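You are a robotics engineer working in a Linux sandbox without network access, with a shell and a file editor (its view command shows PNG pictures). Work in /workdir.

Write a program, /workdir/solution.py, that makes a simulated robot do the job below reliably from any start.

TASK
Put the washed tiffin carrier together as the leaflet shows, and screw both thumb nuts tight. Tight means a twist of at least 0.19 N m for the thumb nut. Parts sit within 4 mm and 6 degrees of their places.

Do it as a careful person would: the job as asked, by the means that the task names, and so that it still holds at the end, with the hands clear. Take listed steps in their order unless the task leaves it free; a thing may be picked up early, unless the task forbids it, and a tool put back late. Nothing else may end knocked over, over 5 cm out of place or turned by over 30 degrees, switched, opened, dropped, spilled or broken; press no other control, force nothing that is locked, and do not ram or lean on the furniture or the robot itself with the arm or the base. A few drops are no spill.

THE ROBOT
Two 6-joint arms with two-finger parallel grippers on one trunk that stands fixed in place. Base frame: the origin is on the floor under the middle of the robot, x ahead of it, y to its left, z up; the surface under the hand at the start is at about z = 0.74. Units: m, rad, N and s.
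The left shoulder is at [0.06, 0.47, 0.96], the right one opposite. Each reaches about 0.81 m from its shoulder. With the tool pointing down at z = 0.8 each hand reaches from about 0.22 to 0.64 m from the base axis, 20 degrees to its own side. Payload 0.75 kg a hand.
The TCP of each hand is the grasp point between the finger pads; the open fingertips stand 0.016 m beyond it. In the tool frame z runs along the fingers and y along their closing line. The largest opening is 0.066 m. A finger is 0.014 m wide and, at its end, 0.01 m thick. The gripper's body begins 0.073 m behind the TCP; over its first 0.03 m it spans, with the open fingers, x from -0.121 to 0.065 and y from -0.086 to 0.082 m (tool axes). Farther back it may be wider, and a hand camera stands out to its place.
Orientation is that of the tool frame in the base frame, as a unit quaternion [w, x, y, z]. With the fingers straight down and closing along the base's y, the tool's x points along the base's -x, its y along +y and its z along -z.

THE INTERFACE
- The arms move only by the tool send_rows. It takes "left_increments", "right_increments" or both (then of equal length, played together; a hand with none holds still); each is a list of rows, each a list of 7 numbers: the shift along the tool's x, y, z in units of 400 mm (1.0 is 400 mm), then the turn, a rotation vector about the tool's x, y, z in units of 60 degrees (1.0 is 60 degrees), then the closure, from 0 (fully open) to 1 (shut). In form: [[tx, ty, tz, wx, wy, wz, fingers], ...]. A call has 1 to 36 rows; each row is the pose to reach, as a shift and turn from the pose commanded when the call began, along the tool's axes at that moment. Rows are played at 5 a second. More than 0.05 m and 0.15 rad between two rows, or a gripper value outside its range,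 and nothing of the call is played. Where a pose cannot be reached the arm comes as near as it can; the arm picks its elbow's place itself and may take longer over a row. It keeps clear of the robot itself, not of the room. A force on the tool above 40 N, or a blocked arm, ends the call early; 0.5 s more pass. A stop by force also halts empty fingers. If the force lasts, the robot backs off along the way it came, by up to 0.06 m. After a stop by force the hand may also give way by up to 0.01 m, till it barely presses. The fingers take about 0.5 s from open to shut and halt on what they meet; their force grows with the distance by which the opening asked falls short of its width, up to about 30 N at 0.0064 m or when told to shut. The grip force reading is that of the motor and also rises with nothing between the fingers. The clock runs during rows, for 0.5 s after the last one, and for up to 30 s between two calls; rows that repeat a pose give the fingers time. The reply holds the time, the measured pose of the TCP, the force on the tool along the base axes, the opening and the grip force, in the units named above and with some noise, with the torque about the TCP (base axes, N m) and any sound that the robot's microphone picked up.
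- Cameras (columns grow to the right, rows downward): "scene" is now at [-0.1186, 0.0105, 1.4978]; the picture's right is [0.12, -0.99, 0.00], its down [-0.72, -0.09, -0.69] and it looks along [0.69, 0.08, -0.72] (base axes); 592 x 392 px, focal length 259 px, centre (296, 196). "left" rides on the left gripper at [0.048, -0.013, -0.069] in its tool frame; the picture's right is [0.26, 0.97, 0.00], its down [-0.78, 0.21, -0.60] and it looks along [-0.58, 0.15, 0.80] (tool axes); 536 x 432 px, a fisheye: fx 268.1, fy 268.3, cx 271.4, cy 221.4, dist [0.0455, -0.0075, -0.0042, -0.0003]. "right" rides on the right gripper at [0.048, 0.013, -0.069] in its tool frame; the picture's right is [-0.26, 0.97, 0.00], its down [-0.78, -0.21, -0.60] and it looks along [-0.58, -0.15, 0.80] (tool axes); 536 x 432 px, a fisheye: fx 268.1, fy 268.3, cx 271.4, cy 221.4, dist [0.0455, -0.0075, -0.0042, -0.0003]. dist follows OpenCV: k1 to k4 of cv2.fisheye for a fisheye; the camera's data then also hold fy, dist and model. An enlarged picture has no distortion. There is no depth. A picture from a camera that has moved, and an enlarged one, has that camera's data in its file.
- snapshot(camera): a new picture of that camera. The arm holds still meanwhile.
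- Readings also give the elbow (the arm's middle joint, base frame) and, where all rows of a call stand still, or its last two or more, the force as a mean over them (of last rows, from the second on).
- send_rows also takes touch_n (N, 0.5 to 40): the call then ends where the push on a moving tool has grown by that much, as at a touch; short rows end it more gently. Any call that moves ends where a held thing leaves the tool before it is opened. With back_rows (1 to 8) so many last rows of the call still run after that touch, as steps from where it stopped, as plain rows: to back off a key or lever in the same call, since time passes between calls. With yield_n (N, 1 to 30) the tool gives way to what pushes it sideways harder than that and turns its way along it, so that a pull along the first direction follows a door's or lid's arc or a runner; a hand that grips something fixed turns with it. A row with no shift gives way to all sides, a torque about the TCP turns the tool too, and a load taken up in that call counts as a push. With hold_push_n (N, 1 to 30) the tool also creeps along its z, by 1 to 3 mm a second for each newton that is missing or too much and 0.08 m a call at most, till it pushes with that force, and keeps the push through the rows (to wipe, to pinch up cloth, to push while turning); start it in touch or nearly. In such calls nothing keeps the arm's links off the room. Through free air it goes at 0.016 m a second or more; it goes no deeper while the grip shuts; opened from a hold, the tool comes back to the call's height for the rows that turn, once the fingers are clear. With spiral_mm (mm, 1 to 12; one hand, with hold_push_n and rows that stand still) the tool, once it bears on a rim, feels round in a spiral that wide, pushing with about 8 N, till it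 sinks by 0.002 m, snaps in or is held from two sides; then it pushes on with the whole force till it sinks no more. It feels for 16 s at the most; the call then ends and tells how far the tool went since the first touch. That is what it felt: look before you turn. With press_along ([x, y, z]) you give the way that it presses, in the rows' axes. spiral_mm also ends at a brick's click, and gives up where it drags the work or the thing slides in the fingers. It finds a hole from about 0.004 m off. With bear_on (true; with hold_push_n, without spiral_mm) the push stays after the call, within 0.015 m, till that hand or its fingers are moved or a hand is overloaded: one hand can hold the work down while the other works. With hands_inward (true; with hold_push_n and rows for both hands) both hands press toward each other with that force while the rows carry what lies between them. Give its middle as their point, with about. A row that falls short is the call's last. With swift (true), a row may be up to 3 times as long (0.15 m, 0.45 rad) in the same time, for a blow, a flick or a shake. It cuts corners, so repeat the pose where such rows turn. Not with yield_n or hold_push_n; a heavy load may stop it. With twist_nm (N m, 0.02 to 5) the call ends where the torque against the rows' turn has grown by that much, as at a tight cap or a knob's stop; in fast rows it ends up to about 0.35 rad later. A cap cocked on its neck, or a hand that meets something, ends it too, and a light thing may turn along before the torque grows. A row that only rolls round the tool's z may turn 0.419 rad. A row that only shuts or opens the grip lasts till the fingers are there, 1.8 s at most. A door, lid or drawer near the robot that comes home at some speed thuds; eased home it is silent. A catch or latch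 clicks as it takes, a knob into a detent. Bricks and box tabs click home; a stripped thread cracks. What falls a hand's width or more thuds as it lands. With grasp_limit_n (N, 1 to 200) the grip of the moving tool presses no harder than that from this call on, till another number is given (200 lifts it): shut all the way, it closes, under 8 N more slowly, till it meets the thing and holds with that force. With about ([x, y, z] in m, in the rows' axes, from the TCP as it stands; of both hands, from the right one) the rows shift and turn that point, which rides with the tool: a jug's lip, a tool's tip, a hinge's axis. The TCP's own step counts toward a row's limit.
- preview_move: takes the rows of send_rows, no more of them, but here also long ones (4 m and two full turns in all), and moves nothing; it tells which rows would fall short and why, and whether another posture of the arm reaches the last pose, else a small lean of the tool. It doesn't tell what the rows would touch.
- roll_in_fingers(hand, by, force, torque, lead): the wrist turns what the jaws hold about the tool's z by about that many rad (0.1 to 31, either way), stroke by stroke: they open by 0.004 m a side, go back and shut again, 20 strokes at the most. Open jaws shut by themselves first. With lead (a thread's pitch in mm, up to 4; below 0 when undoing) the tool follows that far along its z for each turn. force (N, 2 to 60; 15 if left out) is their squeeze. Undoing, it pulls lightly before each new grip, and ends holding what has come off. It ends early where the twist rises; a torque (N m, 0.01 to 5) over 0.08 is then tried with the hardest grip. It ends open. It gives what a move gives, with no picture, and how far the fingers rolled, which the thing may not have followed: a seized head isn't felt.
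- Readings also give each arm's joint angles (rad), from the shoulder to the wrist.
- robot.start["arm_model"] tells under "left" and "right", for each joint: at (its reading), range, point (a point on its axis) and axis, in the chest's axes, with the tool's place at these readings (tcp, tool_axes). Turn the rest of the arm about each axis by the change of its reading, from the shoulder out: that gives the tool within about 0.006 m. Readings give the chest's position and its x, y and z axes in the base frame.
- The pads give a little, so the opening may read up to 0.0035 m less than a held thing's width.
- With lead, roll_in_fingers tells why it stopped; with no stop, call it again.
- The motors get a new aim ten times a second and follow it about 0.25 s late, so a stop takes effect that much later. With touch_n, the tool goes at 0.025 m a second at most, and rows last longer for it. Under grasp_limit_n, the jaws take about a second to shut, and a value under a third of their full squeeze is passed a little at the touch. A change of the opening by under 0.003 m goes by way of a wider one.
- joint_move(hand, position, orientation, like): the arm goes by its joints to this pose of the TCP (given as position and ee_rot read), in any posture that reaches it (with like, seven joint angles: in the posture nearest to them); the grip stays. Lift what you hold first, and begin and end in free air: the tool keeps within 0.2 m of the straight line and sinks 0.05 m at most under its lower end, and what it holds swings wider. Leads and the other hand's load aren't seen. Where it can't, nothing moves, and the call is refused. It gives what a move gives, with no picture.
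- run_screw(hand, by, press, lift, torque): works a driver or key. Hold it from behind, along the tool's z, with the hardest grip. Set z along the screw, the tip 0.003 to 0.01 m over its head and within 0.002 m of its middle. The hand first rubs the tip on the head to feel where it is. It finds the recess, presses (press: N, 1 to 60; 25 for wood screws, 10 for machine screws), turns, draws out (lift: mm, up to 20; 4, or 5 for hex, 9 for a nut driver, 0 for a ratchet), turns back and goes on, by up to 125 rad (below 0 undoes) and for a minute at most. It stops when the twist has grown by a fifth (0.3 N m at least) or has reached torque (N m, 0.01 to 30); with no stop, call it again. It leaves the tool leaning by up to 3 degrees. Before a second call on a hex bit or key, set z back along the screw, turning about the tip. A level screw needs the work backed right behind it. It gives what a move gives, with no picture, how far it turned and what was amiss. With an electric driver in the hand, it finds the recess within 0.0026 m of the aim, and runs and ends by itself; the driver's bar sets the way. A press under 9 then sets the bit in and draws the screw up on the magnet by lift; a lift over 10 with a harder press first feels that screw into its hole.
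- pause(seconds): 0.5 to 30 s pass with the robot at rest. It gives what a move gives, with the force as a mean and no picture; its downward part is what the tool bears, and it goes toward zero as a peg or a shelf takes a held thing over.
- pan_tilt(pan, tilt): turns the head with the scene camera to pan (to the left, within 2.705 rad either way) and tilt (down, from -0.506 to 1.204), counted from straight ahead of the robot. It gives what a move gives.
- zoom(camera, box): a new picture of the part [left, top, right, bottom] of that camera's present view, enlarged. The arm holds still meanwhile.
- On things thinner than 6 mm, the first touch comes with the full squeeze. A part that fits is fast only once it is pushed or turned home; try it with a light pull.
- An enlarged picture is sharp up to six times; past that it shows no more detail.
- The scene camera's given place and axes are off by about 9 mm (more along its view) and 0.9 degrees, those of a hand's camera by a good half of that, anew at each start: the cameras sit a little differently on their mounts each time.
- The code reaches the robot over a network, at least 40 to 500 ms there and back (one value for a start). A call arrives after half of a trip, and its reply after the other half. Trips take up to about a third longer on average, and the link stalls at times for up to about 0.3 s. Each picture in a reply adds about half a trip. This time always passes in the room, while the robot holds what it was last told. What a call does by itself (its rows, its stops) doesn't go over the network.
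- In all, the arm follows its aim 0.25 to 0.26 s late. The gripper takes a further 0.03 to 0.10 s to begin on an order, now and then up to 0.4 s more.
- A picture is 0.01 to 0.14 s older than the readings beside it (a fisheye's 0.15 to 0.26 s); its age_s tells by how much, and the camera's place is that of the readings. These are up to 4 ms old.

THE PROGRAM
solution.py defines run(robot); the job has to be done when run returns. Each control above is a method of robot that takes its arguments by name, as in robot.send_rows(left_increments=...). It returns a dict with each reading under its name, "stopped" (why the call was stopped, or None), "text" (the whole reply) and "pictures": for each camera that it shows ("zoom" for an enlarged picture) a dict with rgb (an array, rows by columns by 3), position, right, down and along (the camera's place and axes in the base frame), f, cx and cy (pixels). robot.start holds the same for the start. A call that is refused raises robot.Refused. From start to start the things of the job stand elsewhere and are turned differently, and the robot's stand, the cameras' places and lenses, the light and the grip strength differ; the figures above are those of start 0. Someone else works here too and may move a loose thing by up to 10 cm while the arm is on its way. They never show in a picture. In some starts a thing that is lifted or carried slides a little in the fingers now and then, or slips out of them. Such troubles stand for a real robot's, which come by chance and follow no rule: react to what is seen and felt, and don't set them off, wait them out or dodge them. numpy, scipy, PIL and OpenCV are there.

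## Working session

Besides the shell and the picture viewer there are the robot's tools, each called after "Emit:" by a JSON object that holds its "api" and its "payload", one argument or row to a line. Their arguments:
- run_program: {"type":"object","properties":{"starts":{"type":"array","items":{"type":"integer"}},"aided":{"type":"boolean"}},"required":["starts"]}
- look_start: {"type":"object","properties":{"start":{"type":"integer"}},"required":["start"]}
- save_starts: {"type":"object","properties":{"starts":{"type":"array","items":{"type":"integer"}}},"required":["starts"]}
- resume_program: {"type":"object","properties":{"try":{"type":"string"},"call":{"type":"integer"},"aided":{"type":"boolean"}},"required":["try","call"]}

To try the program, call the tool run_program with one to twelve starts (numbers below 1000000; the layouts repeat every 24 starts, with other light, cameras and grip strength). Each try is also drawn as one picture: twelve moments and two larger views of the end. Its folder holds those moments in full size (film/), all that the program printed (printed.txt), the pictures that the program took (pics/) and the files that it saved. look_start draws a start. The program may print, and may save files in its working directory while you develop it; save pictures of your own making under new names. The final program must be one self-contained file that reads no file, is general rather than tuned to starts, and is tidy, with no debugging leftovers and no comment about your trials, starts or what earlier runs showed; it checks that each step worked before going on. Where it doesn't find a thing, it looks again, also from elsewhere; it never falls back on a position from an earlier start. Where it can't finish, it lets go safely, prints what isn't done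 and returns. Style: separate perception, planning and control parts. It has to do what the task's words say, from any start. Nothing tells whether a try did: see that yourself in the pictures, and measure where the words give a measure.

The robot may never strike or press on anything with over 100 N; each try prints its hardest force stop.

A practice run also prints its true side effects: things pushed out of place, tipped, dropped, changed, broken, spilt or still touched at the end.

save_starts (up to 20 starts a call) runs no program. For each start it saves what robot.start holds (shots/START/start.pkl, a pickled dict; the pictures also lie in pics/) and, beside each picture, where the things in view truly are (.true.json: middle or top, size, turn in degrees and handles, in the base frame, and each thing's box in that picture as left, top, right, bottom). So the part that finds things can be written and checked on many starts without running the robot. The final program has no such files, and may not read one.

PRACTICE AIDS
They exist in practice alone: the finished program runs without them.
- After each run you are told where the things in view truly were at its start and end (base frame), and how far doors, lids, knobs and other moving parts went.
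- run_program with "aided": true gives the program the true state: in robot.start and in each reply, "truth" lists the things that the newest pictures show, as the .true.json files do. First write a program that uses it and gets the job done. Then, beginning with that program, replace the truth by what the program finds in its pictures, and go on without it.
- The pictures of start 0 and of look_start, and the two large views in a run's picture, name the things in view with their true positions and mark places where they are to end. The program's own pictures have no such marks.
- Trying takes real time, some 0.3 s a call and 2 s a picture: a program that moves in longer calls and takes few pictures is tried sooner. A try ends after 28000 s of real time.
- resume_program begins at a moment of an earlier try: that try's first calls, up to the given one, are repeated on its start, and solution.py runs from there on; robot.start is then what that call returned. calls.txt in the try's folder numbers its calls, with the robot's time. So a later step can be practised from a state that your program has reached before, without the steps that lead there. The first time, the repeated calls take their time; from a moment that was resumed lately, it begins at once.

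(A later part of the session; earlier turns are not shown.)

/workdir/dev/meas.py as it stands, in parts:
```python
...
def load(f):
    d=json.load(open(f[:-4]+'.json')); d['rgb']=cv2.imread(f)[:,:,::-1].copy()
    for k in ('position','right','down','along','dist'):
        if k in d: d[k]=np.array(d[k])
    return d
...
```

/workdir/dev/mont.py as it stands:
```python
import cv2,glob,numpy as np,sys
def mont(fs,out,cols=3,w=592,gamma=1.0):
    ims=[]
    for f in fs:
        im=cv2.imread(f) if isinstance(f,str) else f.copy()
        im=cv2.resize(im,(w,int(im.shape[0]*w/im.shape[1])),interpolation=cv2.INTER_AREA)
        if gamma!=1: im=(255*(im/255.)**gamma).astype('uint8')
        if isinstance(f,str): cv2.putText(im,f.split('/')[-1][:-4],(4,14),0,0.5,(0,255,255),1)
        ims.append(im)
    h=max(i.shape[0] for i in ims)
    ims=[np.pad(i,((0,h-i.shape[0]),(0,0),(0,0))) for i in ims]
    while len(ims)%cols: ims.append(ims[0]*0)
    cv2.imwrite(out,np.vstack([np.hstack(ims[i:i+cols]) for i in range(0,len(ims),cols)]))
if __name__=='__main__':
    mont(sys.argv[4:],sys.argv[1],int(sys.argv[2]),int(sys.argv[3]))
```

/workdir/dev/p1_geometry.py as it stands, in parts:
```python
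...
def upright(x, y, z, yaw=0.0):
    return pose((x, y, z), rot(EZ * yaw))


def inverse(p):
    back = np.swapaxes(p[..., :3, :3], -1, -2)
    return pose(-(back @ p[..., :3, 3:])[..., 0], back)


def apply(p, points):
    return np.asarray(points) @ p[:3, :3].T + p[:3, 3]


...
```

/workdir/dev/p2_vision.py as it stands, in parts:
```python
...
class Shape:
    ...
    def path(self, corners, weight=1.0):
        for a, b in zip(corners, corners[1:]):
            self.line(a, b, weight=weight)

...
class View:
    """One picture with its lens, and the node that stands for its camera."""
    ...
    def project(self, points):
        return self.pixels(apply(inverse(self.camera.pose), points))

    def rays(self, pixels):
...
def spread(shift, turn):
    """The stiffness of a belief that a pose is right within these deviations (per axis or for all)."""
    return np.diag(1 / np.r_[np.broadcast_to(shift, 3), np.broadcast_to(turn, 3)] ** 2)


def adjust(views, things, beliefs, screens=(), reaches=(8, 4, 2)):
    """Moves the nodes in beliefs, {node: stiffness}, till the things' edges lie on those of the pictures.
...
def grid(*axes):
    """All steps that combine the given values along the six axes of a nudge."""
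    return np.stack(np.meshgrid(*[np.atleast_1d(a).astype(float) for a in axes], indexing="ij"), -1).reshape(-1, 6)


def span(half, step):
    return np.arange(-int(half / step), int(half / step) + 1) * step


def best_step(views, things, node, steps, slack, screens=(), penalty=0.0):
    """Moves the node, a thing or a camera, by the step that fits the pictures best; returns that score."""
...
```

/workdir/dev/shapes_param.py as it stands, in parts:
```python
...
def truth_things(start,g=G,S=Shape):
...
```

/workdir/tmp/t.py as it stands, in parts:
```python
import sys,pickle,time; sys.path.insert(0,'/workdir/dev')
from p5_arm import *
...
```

View /workdir/tmp/a.png

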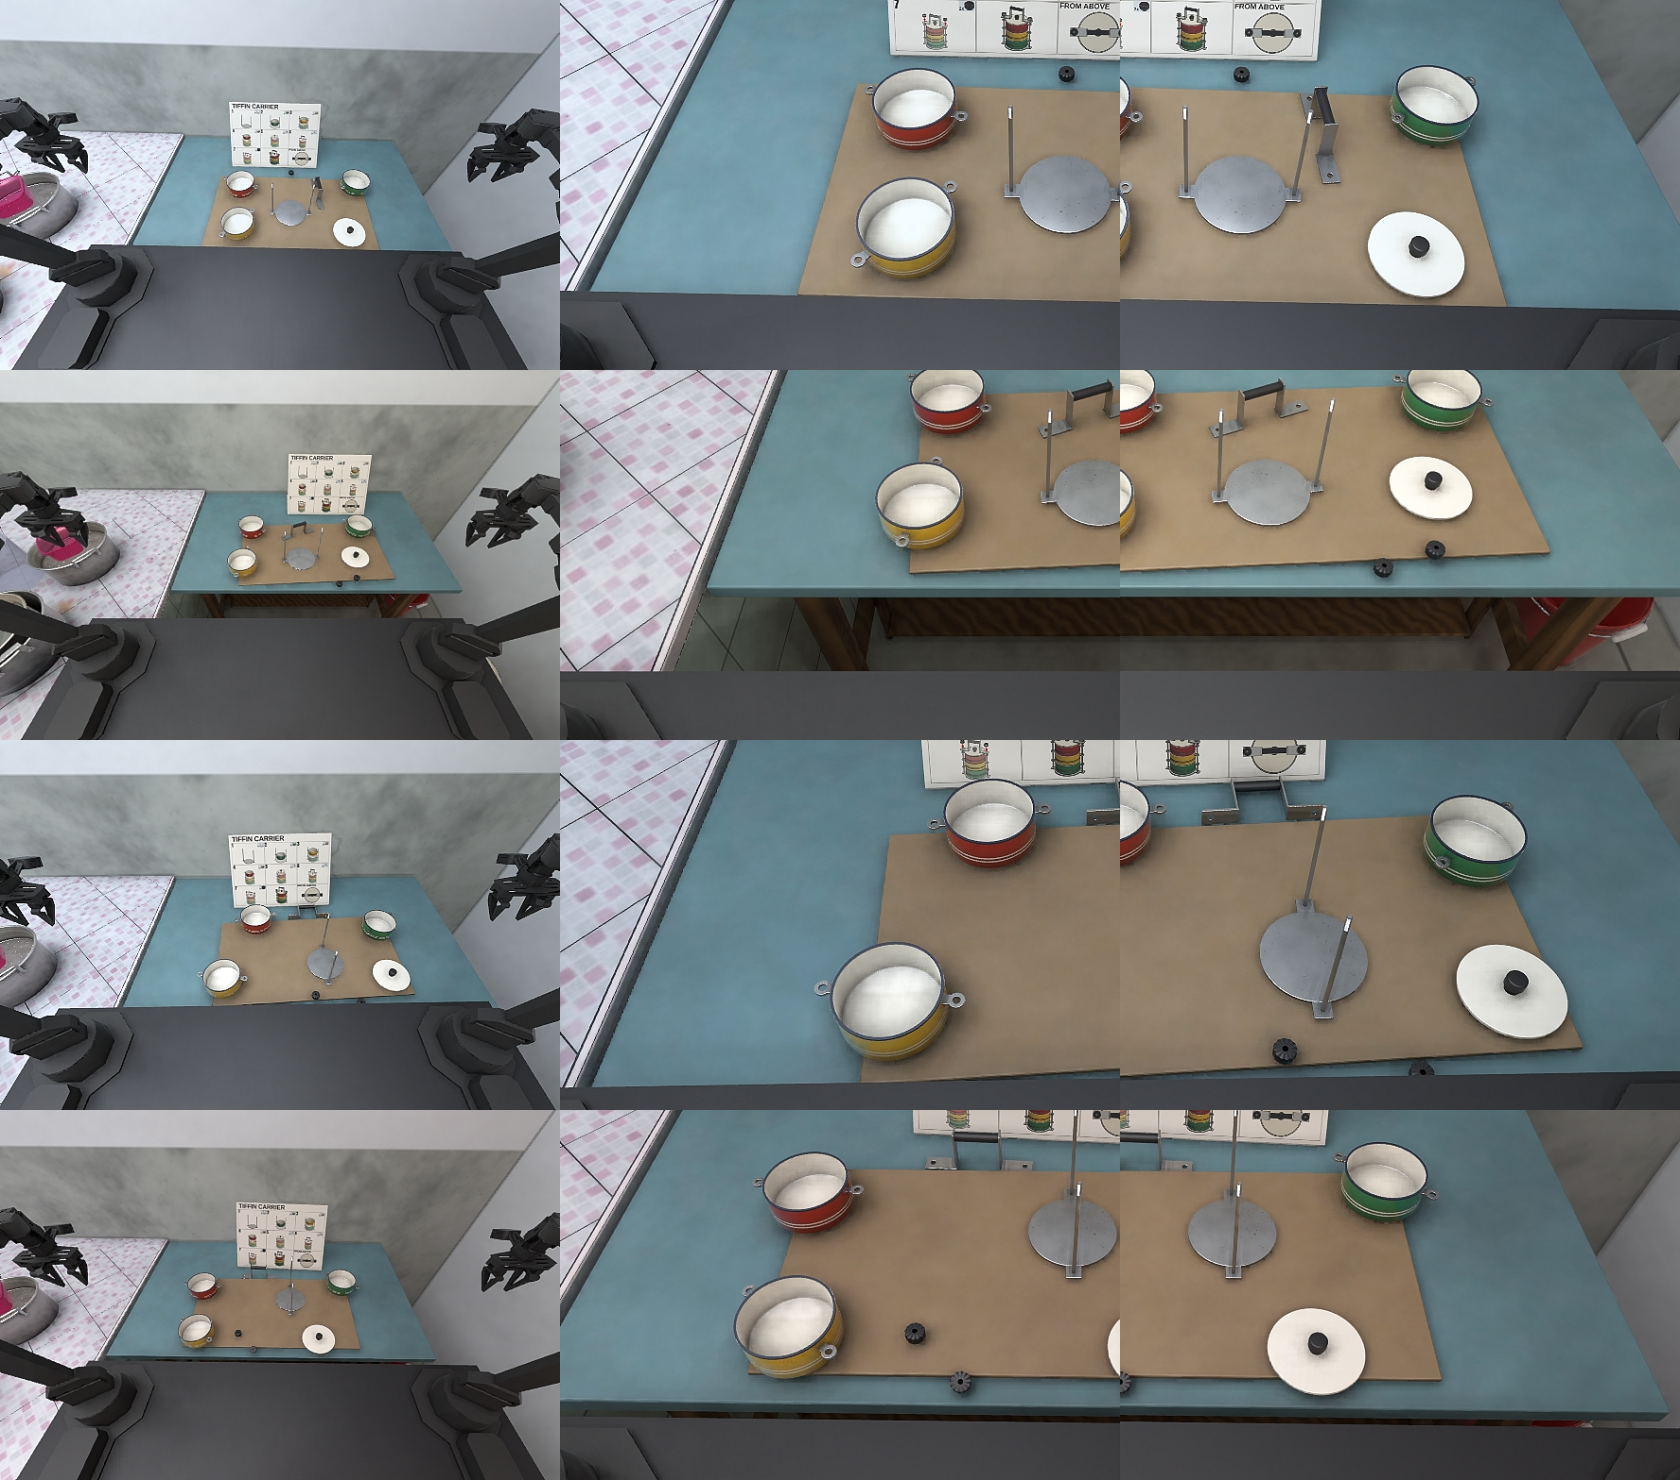

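```bash
cd /workdir/dev; cat > fake.py <<'EOF'
import pickle,glob,json,cv2,numpy as np
def data(s): return pickle.load(open(glob.glob(f'/workdir/runs/01[23]_start{s}/data.pkl')[0],'rb'))
class Fake:
    """Serves scene pictures from the saved survey pictures."""
    class Refused(Exception): pass
    def __init__(s,n):
        s.start=pickle.load(open(f'/workdir/shots/{n}/start.pkl','rb')); s.D=data(n); s.n=0
        s.truth=json.load(open(f'/workdir/shots/{n}/pics/000_scene.true.json'))['things']
    def pan_tilt(s,**k): return {'pictures':{}}
    def snapshot(s,camera): s.n+=1; return {'pictures':{'scene':s.D['whole']}}
    def zoom(s,camera,box):
        s.n+=1; w=s.D['whole']; k=min(592/(box[2]-box[0]),592/(box[3]-box[1])); W,H=round((box[2]-box[0])*k),round((box[3]-box[1])*k)
        p=dict(w,f=w['f']*k,cx=(w['cx']-box[0])*k,cy=(w['cy']-box[1])*k); out=None
        for q in sorted([w]+s.D['tiles']+[z for _,z in s.D['zooms']],key=lambda q:q['f']):
            r=p['f']/q['f']; M=np.array([[r,0,p['cx']-0.5-r*(q['cx']-0.5)],[0,r,p['cy']-0.5-r*(q['cy']-0.5)]])
            src=cv2.GaussianBlur(q['rgb'],(0,0),0.4/r) if r<0.8 else q['rgb']
            im=cv2.warpAffine(src,M,(W,H),flags=cv2.INTER_CUBIC,borderMode=cv2.BORDER_REPLICATE); m=cv2.warpAffine(np.ones(q['rgb'].shape[:2],'uint8'),M,(W,H),flags=cv2.INTER_NEAREST)>0
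            out=im if out is None else np.where(m[...,None],im,out)
        p['rgb']=out; return {'pictures':{'zoom':p}}
EOF
cat > ../tmp/lf.py <<'EOF'
import sys; sys.path.insert(0,'/workdir/dev')
from fake import *; from dbg import *; from p3_parts import *; from shapes_param import truth_things
ims=[]
for s in (0,3,11,14,22,23):
    D=data(s); T=[t for t in truth_things(s) if t.truth['tilt']<3]
    V=[View(z) for t,z in D['zooms'] if 'leaf' not in t['name']]; cam=V[0].camera
    for v in V: v.camera=cam
    best_step(V[:3],T,cam,grid(0,0,0,span(.036,.004),span(.036,.004),span(.02,.007)),5); adjust(V,T,{cam:spread(.01,DEG)},reaches=(10,6,4,2))
    L=[(t,z) for t,z in D['zooms'] if 'leaf' in t['name']]
    if not L: print(s,'none'); continue
    t,z=L[0]; v=View(z,cam); g=v.rgb.astype(float); m=((g.min(2)>np.percentile(g.min(2),97)*0.75)).astype('uint8')
    m=cv2.morphologyEx(m,cv2.MORPH_CLOSE,np.ones((7,7))); c=max(cv2.findContours(m,0,2)[0],key=cv2.contourArea); q=cv2.approxPolyDP(cv2.convexHull(c),15,True)[:,0]
    P=upright(*t['centre'][:2],0.74,(t['yaw']+90)*DEG); e=apply(inverse(P),v.eye); r=v.rays(q)@P[:3,:3]
    print(s,q.tolist()); print((e+r*((np.sign(r[:,1]-r[:,1].mean())*0.21-e[1])/r[:,1])[:,None]).round(3))
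    ims.append(v.rgb[:,:,::-1])
mont(ims[:2],'/workdir/tmp/a.png',2,800)
EOF
OMP_NUM_THREADS=1 python3 ../tmp/lf.py
```

```text
0 none
3 none
11 none
14 none
22 none
23 noneTraceback (most recent call last):
  File "/workdir/dev/../tmp/lf.py", line 16, in <module>
    mont(ims[:2],'/workdir/tmp/a.png',2,800)
    ~~~~^^^^^^^^^^^^^^^^^^^^^^^^^^^^^^^^^^^^
  File "/workdir/dev/mont.py", line 10, in mont
    h=max(i.shape[0] for i in ims)
ValueError: max() iterable argument is empty
```

View /workdir/tmp/a.png

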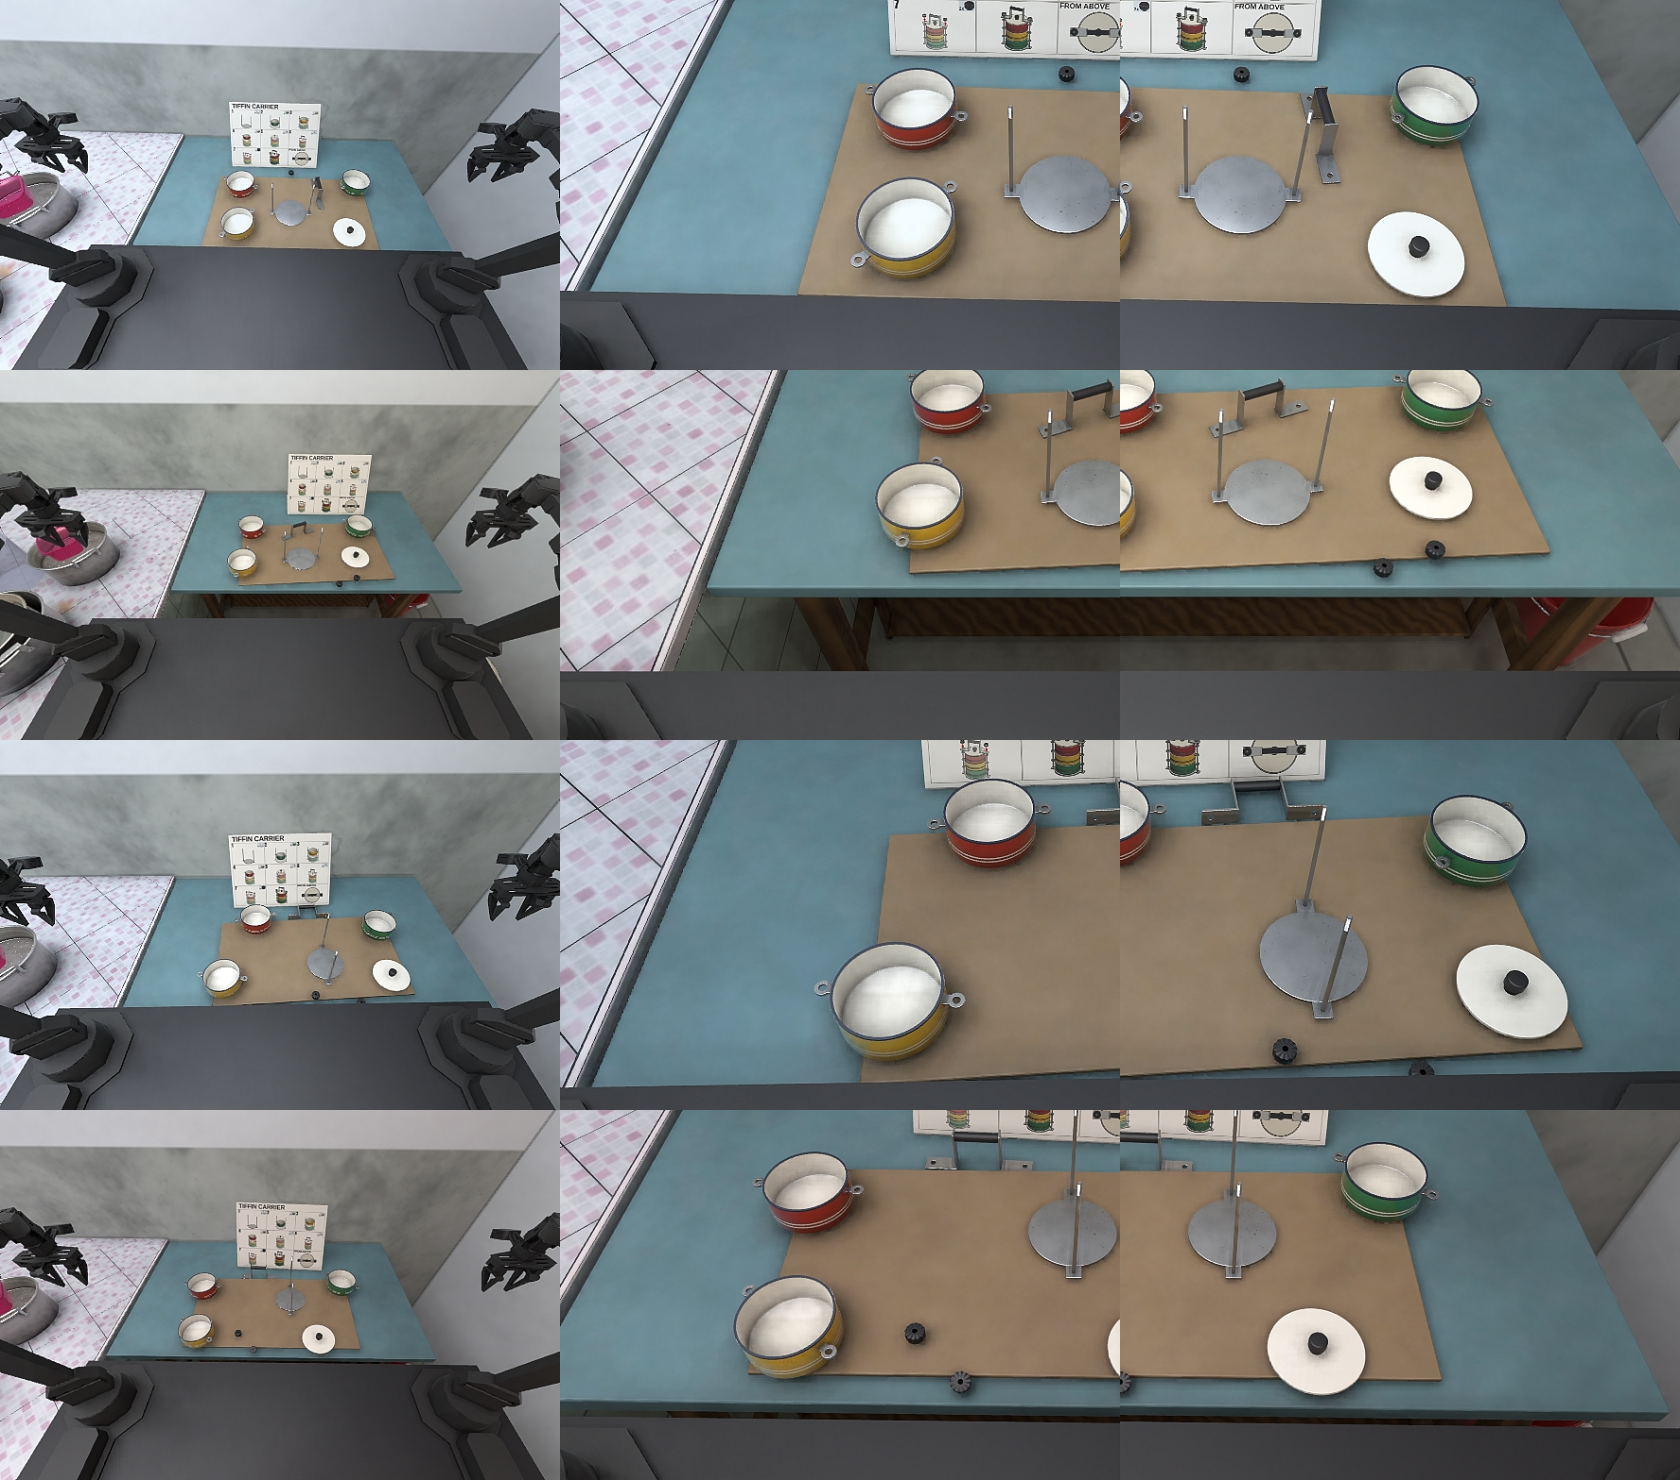

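```bash
cd /workdir; cat > tmp/lf.py <<'EOF'
import sys; sys.path.insert(0,'/workdir/dev')
from fake import *; from dbg import *; from p3_parts import *; from shapes_param import truth_things
for s in (0,3,11,14,22):
    D=data(s); T=[t for t in truth_things(s) if t.truth['tilt']<3]
    V=[View(z) for t,z in D['zooms'] if 'leaf' not in t['name']]; cam=V[0].camera
    for v in V: v.camera=cam
    best_step(V[:3],T,cam,grid(0,0,0,span(.036,.004),span(.036,.004),span(.02,.007)),5); adjust(V,T,{cam:spread(.01,DEG)},reaches=(10,6,4,2))
    t=[t for t in Fake(s).truth if 'leaf' in t['name']][0]
    v=View(D['whole'],cam); g=cv2.resize(v.rgb,None,fx=4,fy=4,interpolation=cv2.INTER_CUBIC).min(2); c=((v.project(np.array(t['centre']))+.5)*4).astype(int)
    m=(g>np.percentile(g[c[1]-60:c[1]+60,c[0]-60:c[0]+60],80)*0.8).astype('uint8')
    m=cv2.morphologyEx(m,cv2.MORPH_CLOSE,np.ones((13,13))); m=cv2.morphologyEx(m,cv2.MORPH_OPEN,np.ones((9,9))); cc=[k for k in cv2.findContours(m,0,2)[0] if cv2.pointPolygonTest(k,(float(c[0]),float(c[1])),False)>0][0]; q=(cv2.approxPolyDP(cv2.convexHull(cc),25,True)[:,0]+.5)/4-.5
    P=upright(*t['centre'][:2],0.74,(t['yaw']+90)*DEG); e=apply(inverse(P),v.eye); r=v.rays(q)@P[:3,:3]
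    print(s,q.round(1).tolist()); print(e.round(3),(e+r*((-0.0965-e[0])/r[:,0])[:,None]).round(3).tolist()); print('   ',(e+r*((0.265-e[2])/r[:,2])[:,None]).round(3).tolist())
EOF
OMP_NUM_THREADS=1 python3 tmp/lf.py
```

```text
0 [[323.1, 91.6], [323.1, 168.1], [222.9, 173.1], [212.4, 95.4]]
[-0.89  -0.055  0.741] [[-0.097, -0.185, 0.341], [-0.097, -0.207, 0.009], [-0.097, 0.208, 0.01], [-0.097, 0.167, 0.344]]
    [[0.053, -0.21, 0.265], [-0.374, -0.154, 0.265], [-0.374, 0.116, 0.265], [0.06, 0.21, 0.265]]
3 [[336.4, 98.9], [333.6, 172.9], [230.4, 197.1], [210.6, 190.9], [229.6, 100.1]]
[-0.877 -0.037  0.741] [[-0.097, -0.182, 0.341], [-0.096, -0.208, 0.01], [-0.097, 0.261, -0.132], [-0.097, 0.342, -0.087], [-0.097, 0.167, 0.343]]
    [[0.052, -0.21, 0.265], [-0.369, -0.148, 0.265], [-0.452, 0.126, 0.265], [-0.429, 0.181, 0.265], [0.057, 0.207, 0.265]]
11 [[241.6, 107.9], [338.4, 109.6], [333.4, 176.9], [245.9, 175.4]]
[-0.876 -0.025  0.755] [[-0.097, 0.172, 0.344], [-0.097, -0.178, 0.346], [-0.097, -0.208, 0.011], [-0.097, 0.206, 0.008]]
    [[0.054, 0.21, 0.265], [0.058, -0.208, 0.265], [-0.363, -0.145, 0.265], [-0.365, 0.126, 0.265]]
14 [[258.4, 85.4], [368.4, 86.9], [358.4, 167.4], [261.1, 162.6]]
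[-0.924  0.034  0.76 ] [[-0.097, 0.183, 0.342], [-0.097, -0.171, 0.341], [-0.097, -0.2, -0.009], [-0.097, 0.208, 0.007]]
    [[0.056, 0.21, 0.265], [0.054, -0.208, 0.265], [-0.392, -0.117, 0.265], [-0.38, 0.148, 0.265]]
22 [[308.4, 83.1], [308.1, 165.1], [217.1, 187.1], [199.9, 164.1], [191.1, 83.6]]
[-0.94  -0.129  0.77 ] [[-0.097, -0.196, 0.341], [-0.097, -0.207, 0.007], [-0.096, 0.167, -0.106], [-0.097, 0.208, 0.023], [-0.097, 0.157, 0.344]]
    [[0.054, -0.208, 0.265], [-0.382, -0.181, 0.265], [-0.454, 0.042, 0.265], [-0.37, 0.098, 0.265], [0.06, 0.21, 0.265]]
```

```bash
cd /workdir; cat > tmp/m.py <<'EOF'
import sys; sys.path.insert(0,'dev')
from mont import *; from fake import *; from p3_parts import *
ims=[]
for s in (0,2,4,5,6,13,14,16,17,21,23):
    for t,z in data(s)['zooms']:
        if 'nut' in t['name'] and (t['tilt']>0 or t['centre'][2]<0.755 or s==0):
            u,v=View(z).project(np.array(t['centre'])).astype(int); im=np.pad(z['rgb'],((80,80),(80,80),(0,0)))[v+10:v+150,u+10:u+150,::-1]
            im=cv2.resize((255*(im/255.)**0.7).astype('uint8'),None,fx=2,fy=2,interpolation=cv2.INTER_CUBIC); cv2.putText(im,f"{s} tilt{t['tilt']}",(4,14),0,0.5,(0,255,255),1); ims.append(im)
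mont(ims,'tmp/a.png',6,280)
EOF
python3 tmp/m.py
```

```text
(no output)
```

View /workdir/tmp/a.png

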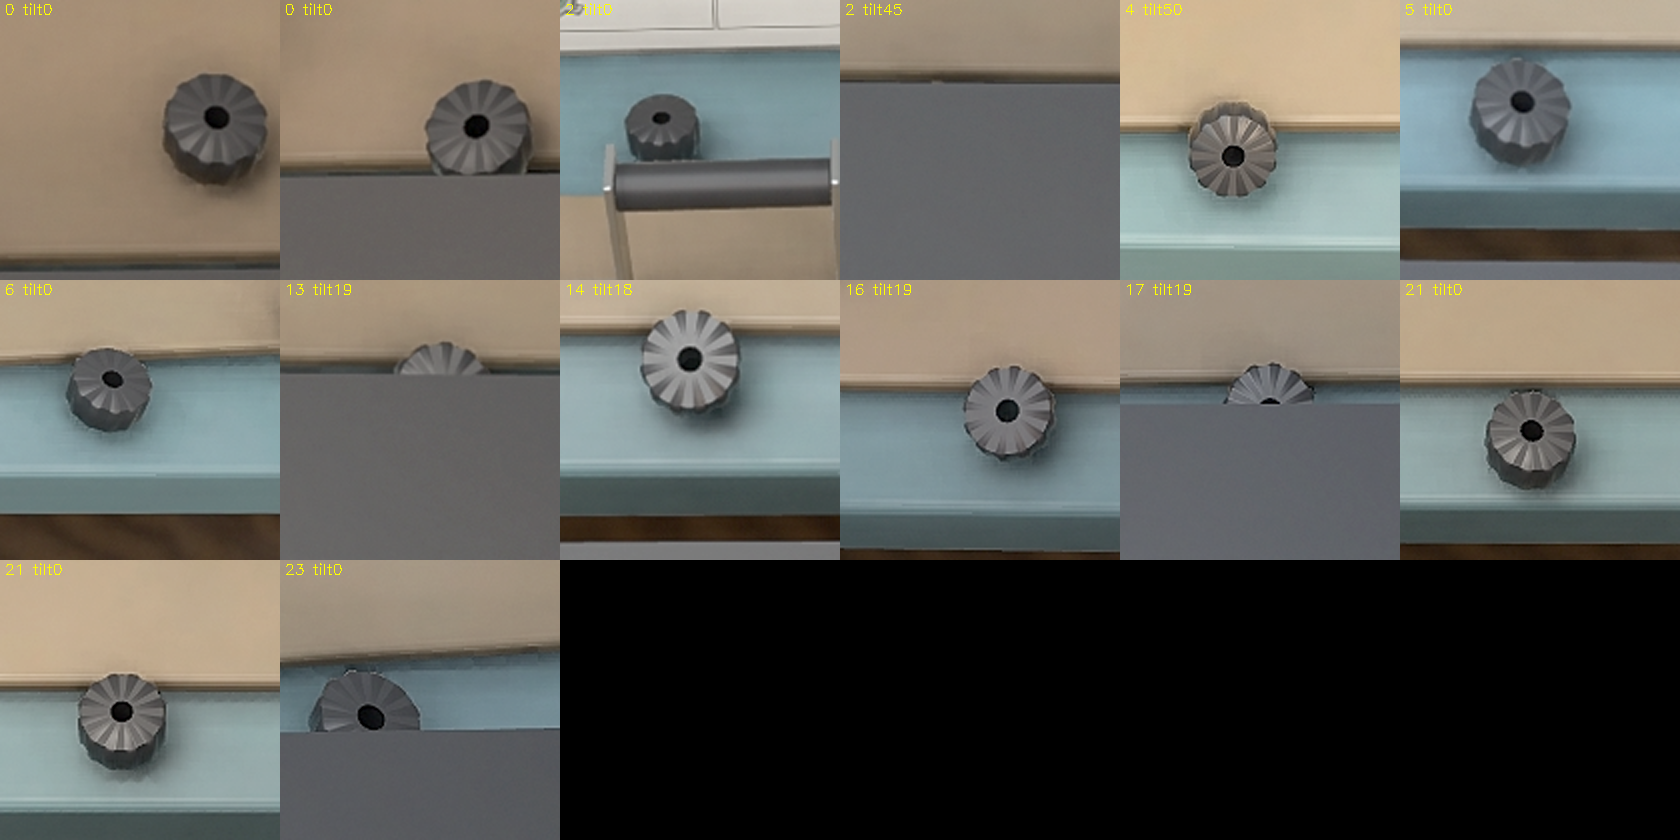

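```bash
cd /workdir; ls; ls dev; wc -l dev/*.py
```

```text
dev
pics
runs
shots
solution.py
start0
tmp
__pycache__
base.py
calib.py
dbg.py
fake.py
kin.py
meas.py
mont.py
p1_geometry.py
p2_vision.py
p3_parts.py
p4_linkage.py
p5_arm.py
shapes_param.py
   46 dev/base.py
   51 dev/calib.py
   16 dev/dbg.py
   19 dev/fake.py
   28 dev/kin.py
   11 dev/meas.py
   15 dev/mont.py
   88 dev/p1_geometry.py
  362 dev/p2_vision.py
  135 dev/p3_parts.py
   79 dev/p4_linkage.py
  185 dev/p5_arm.py
   80 dev/shapes_param.py
 1115 total
```

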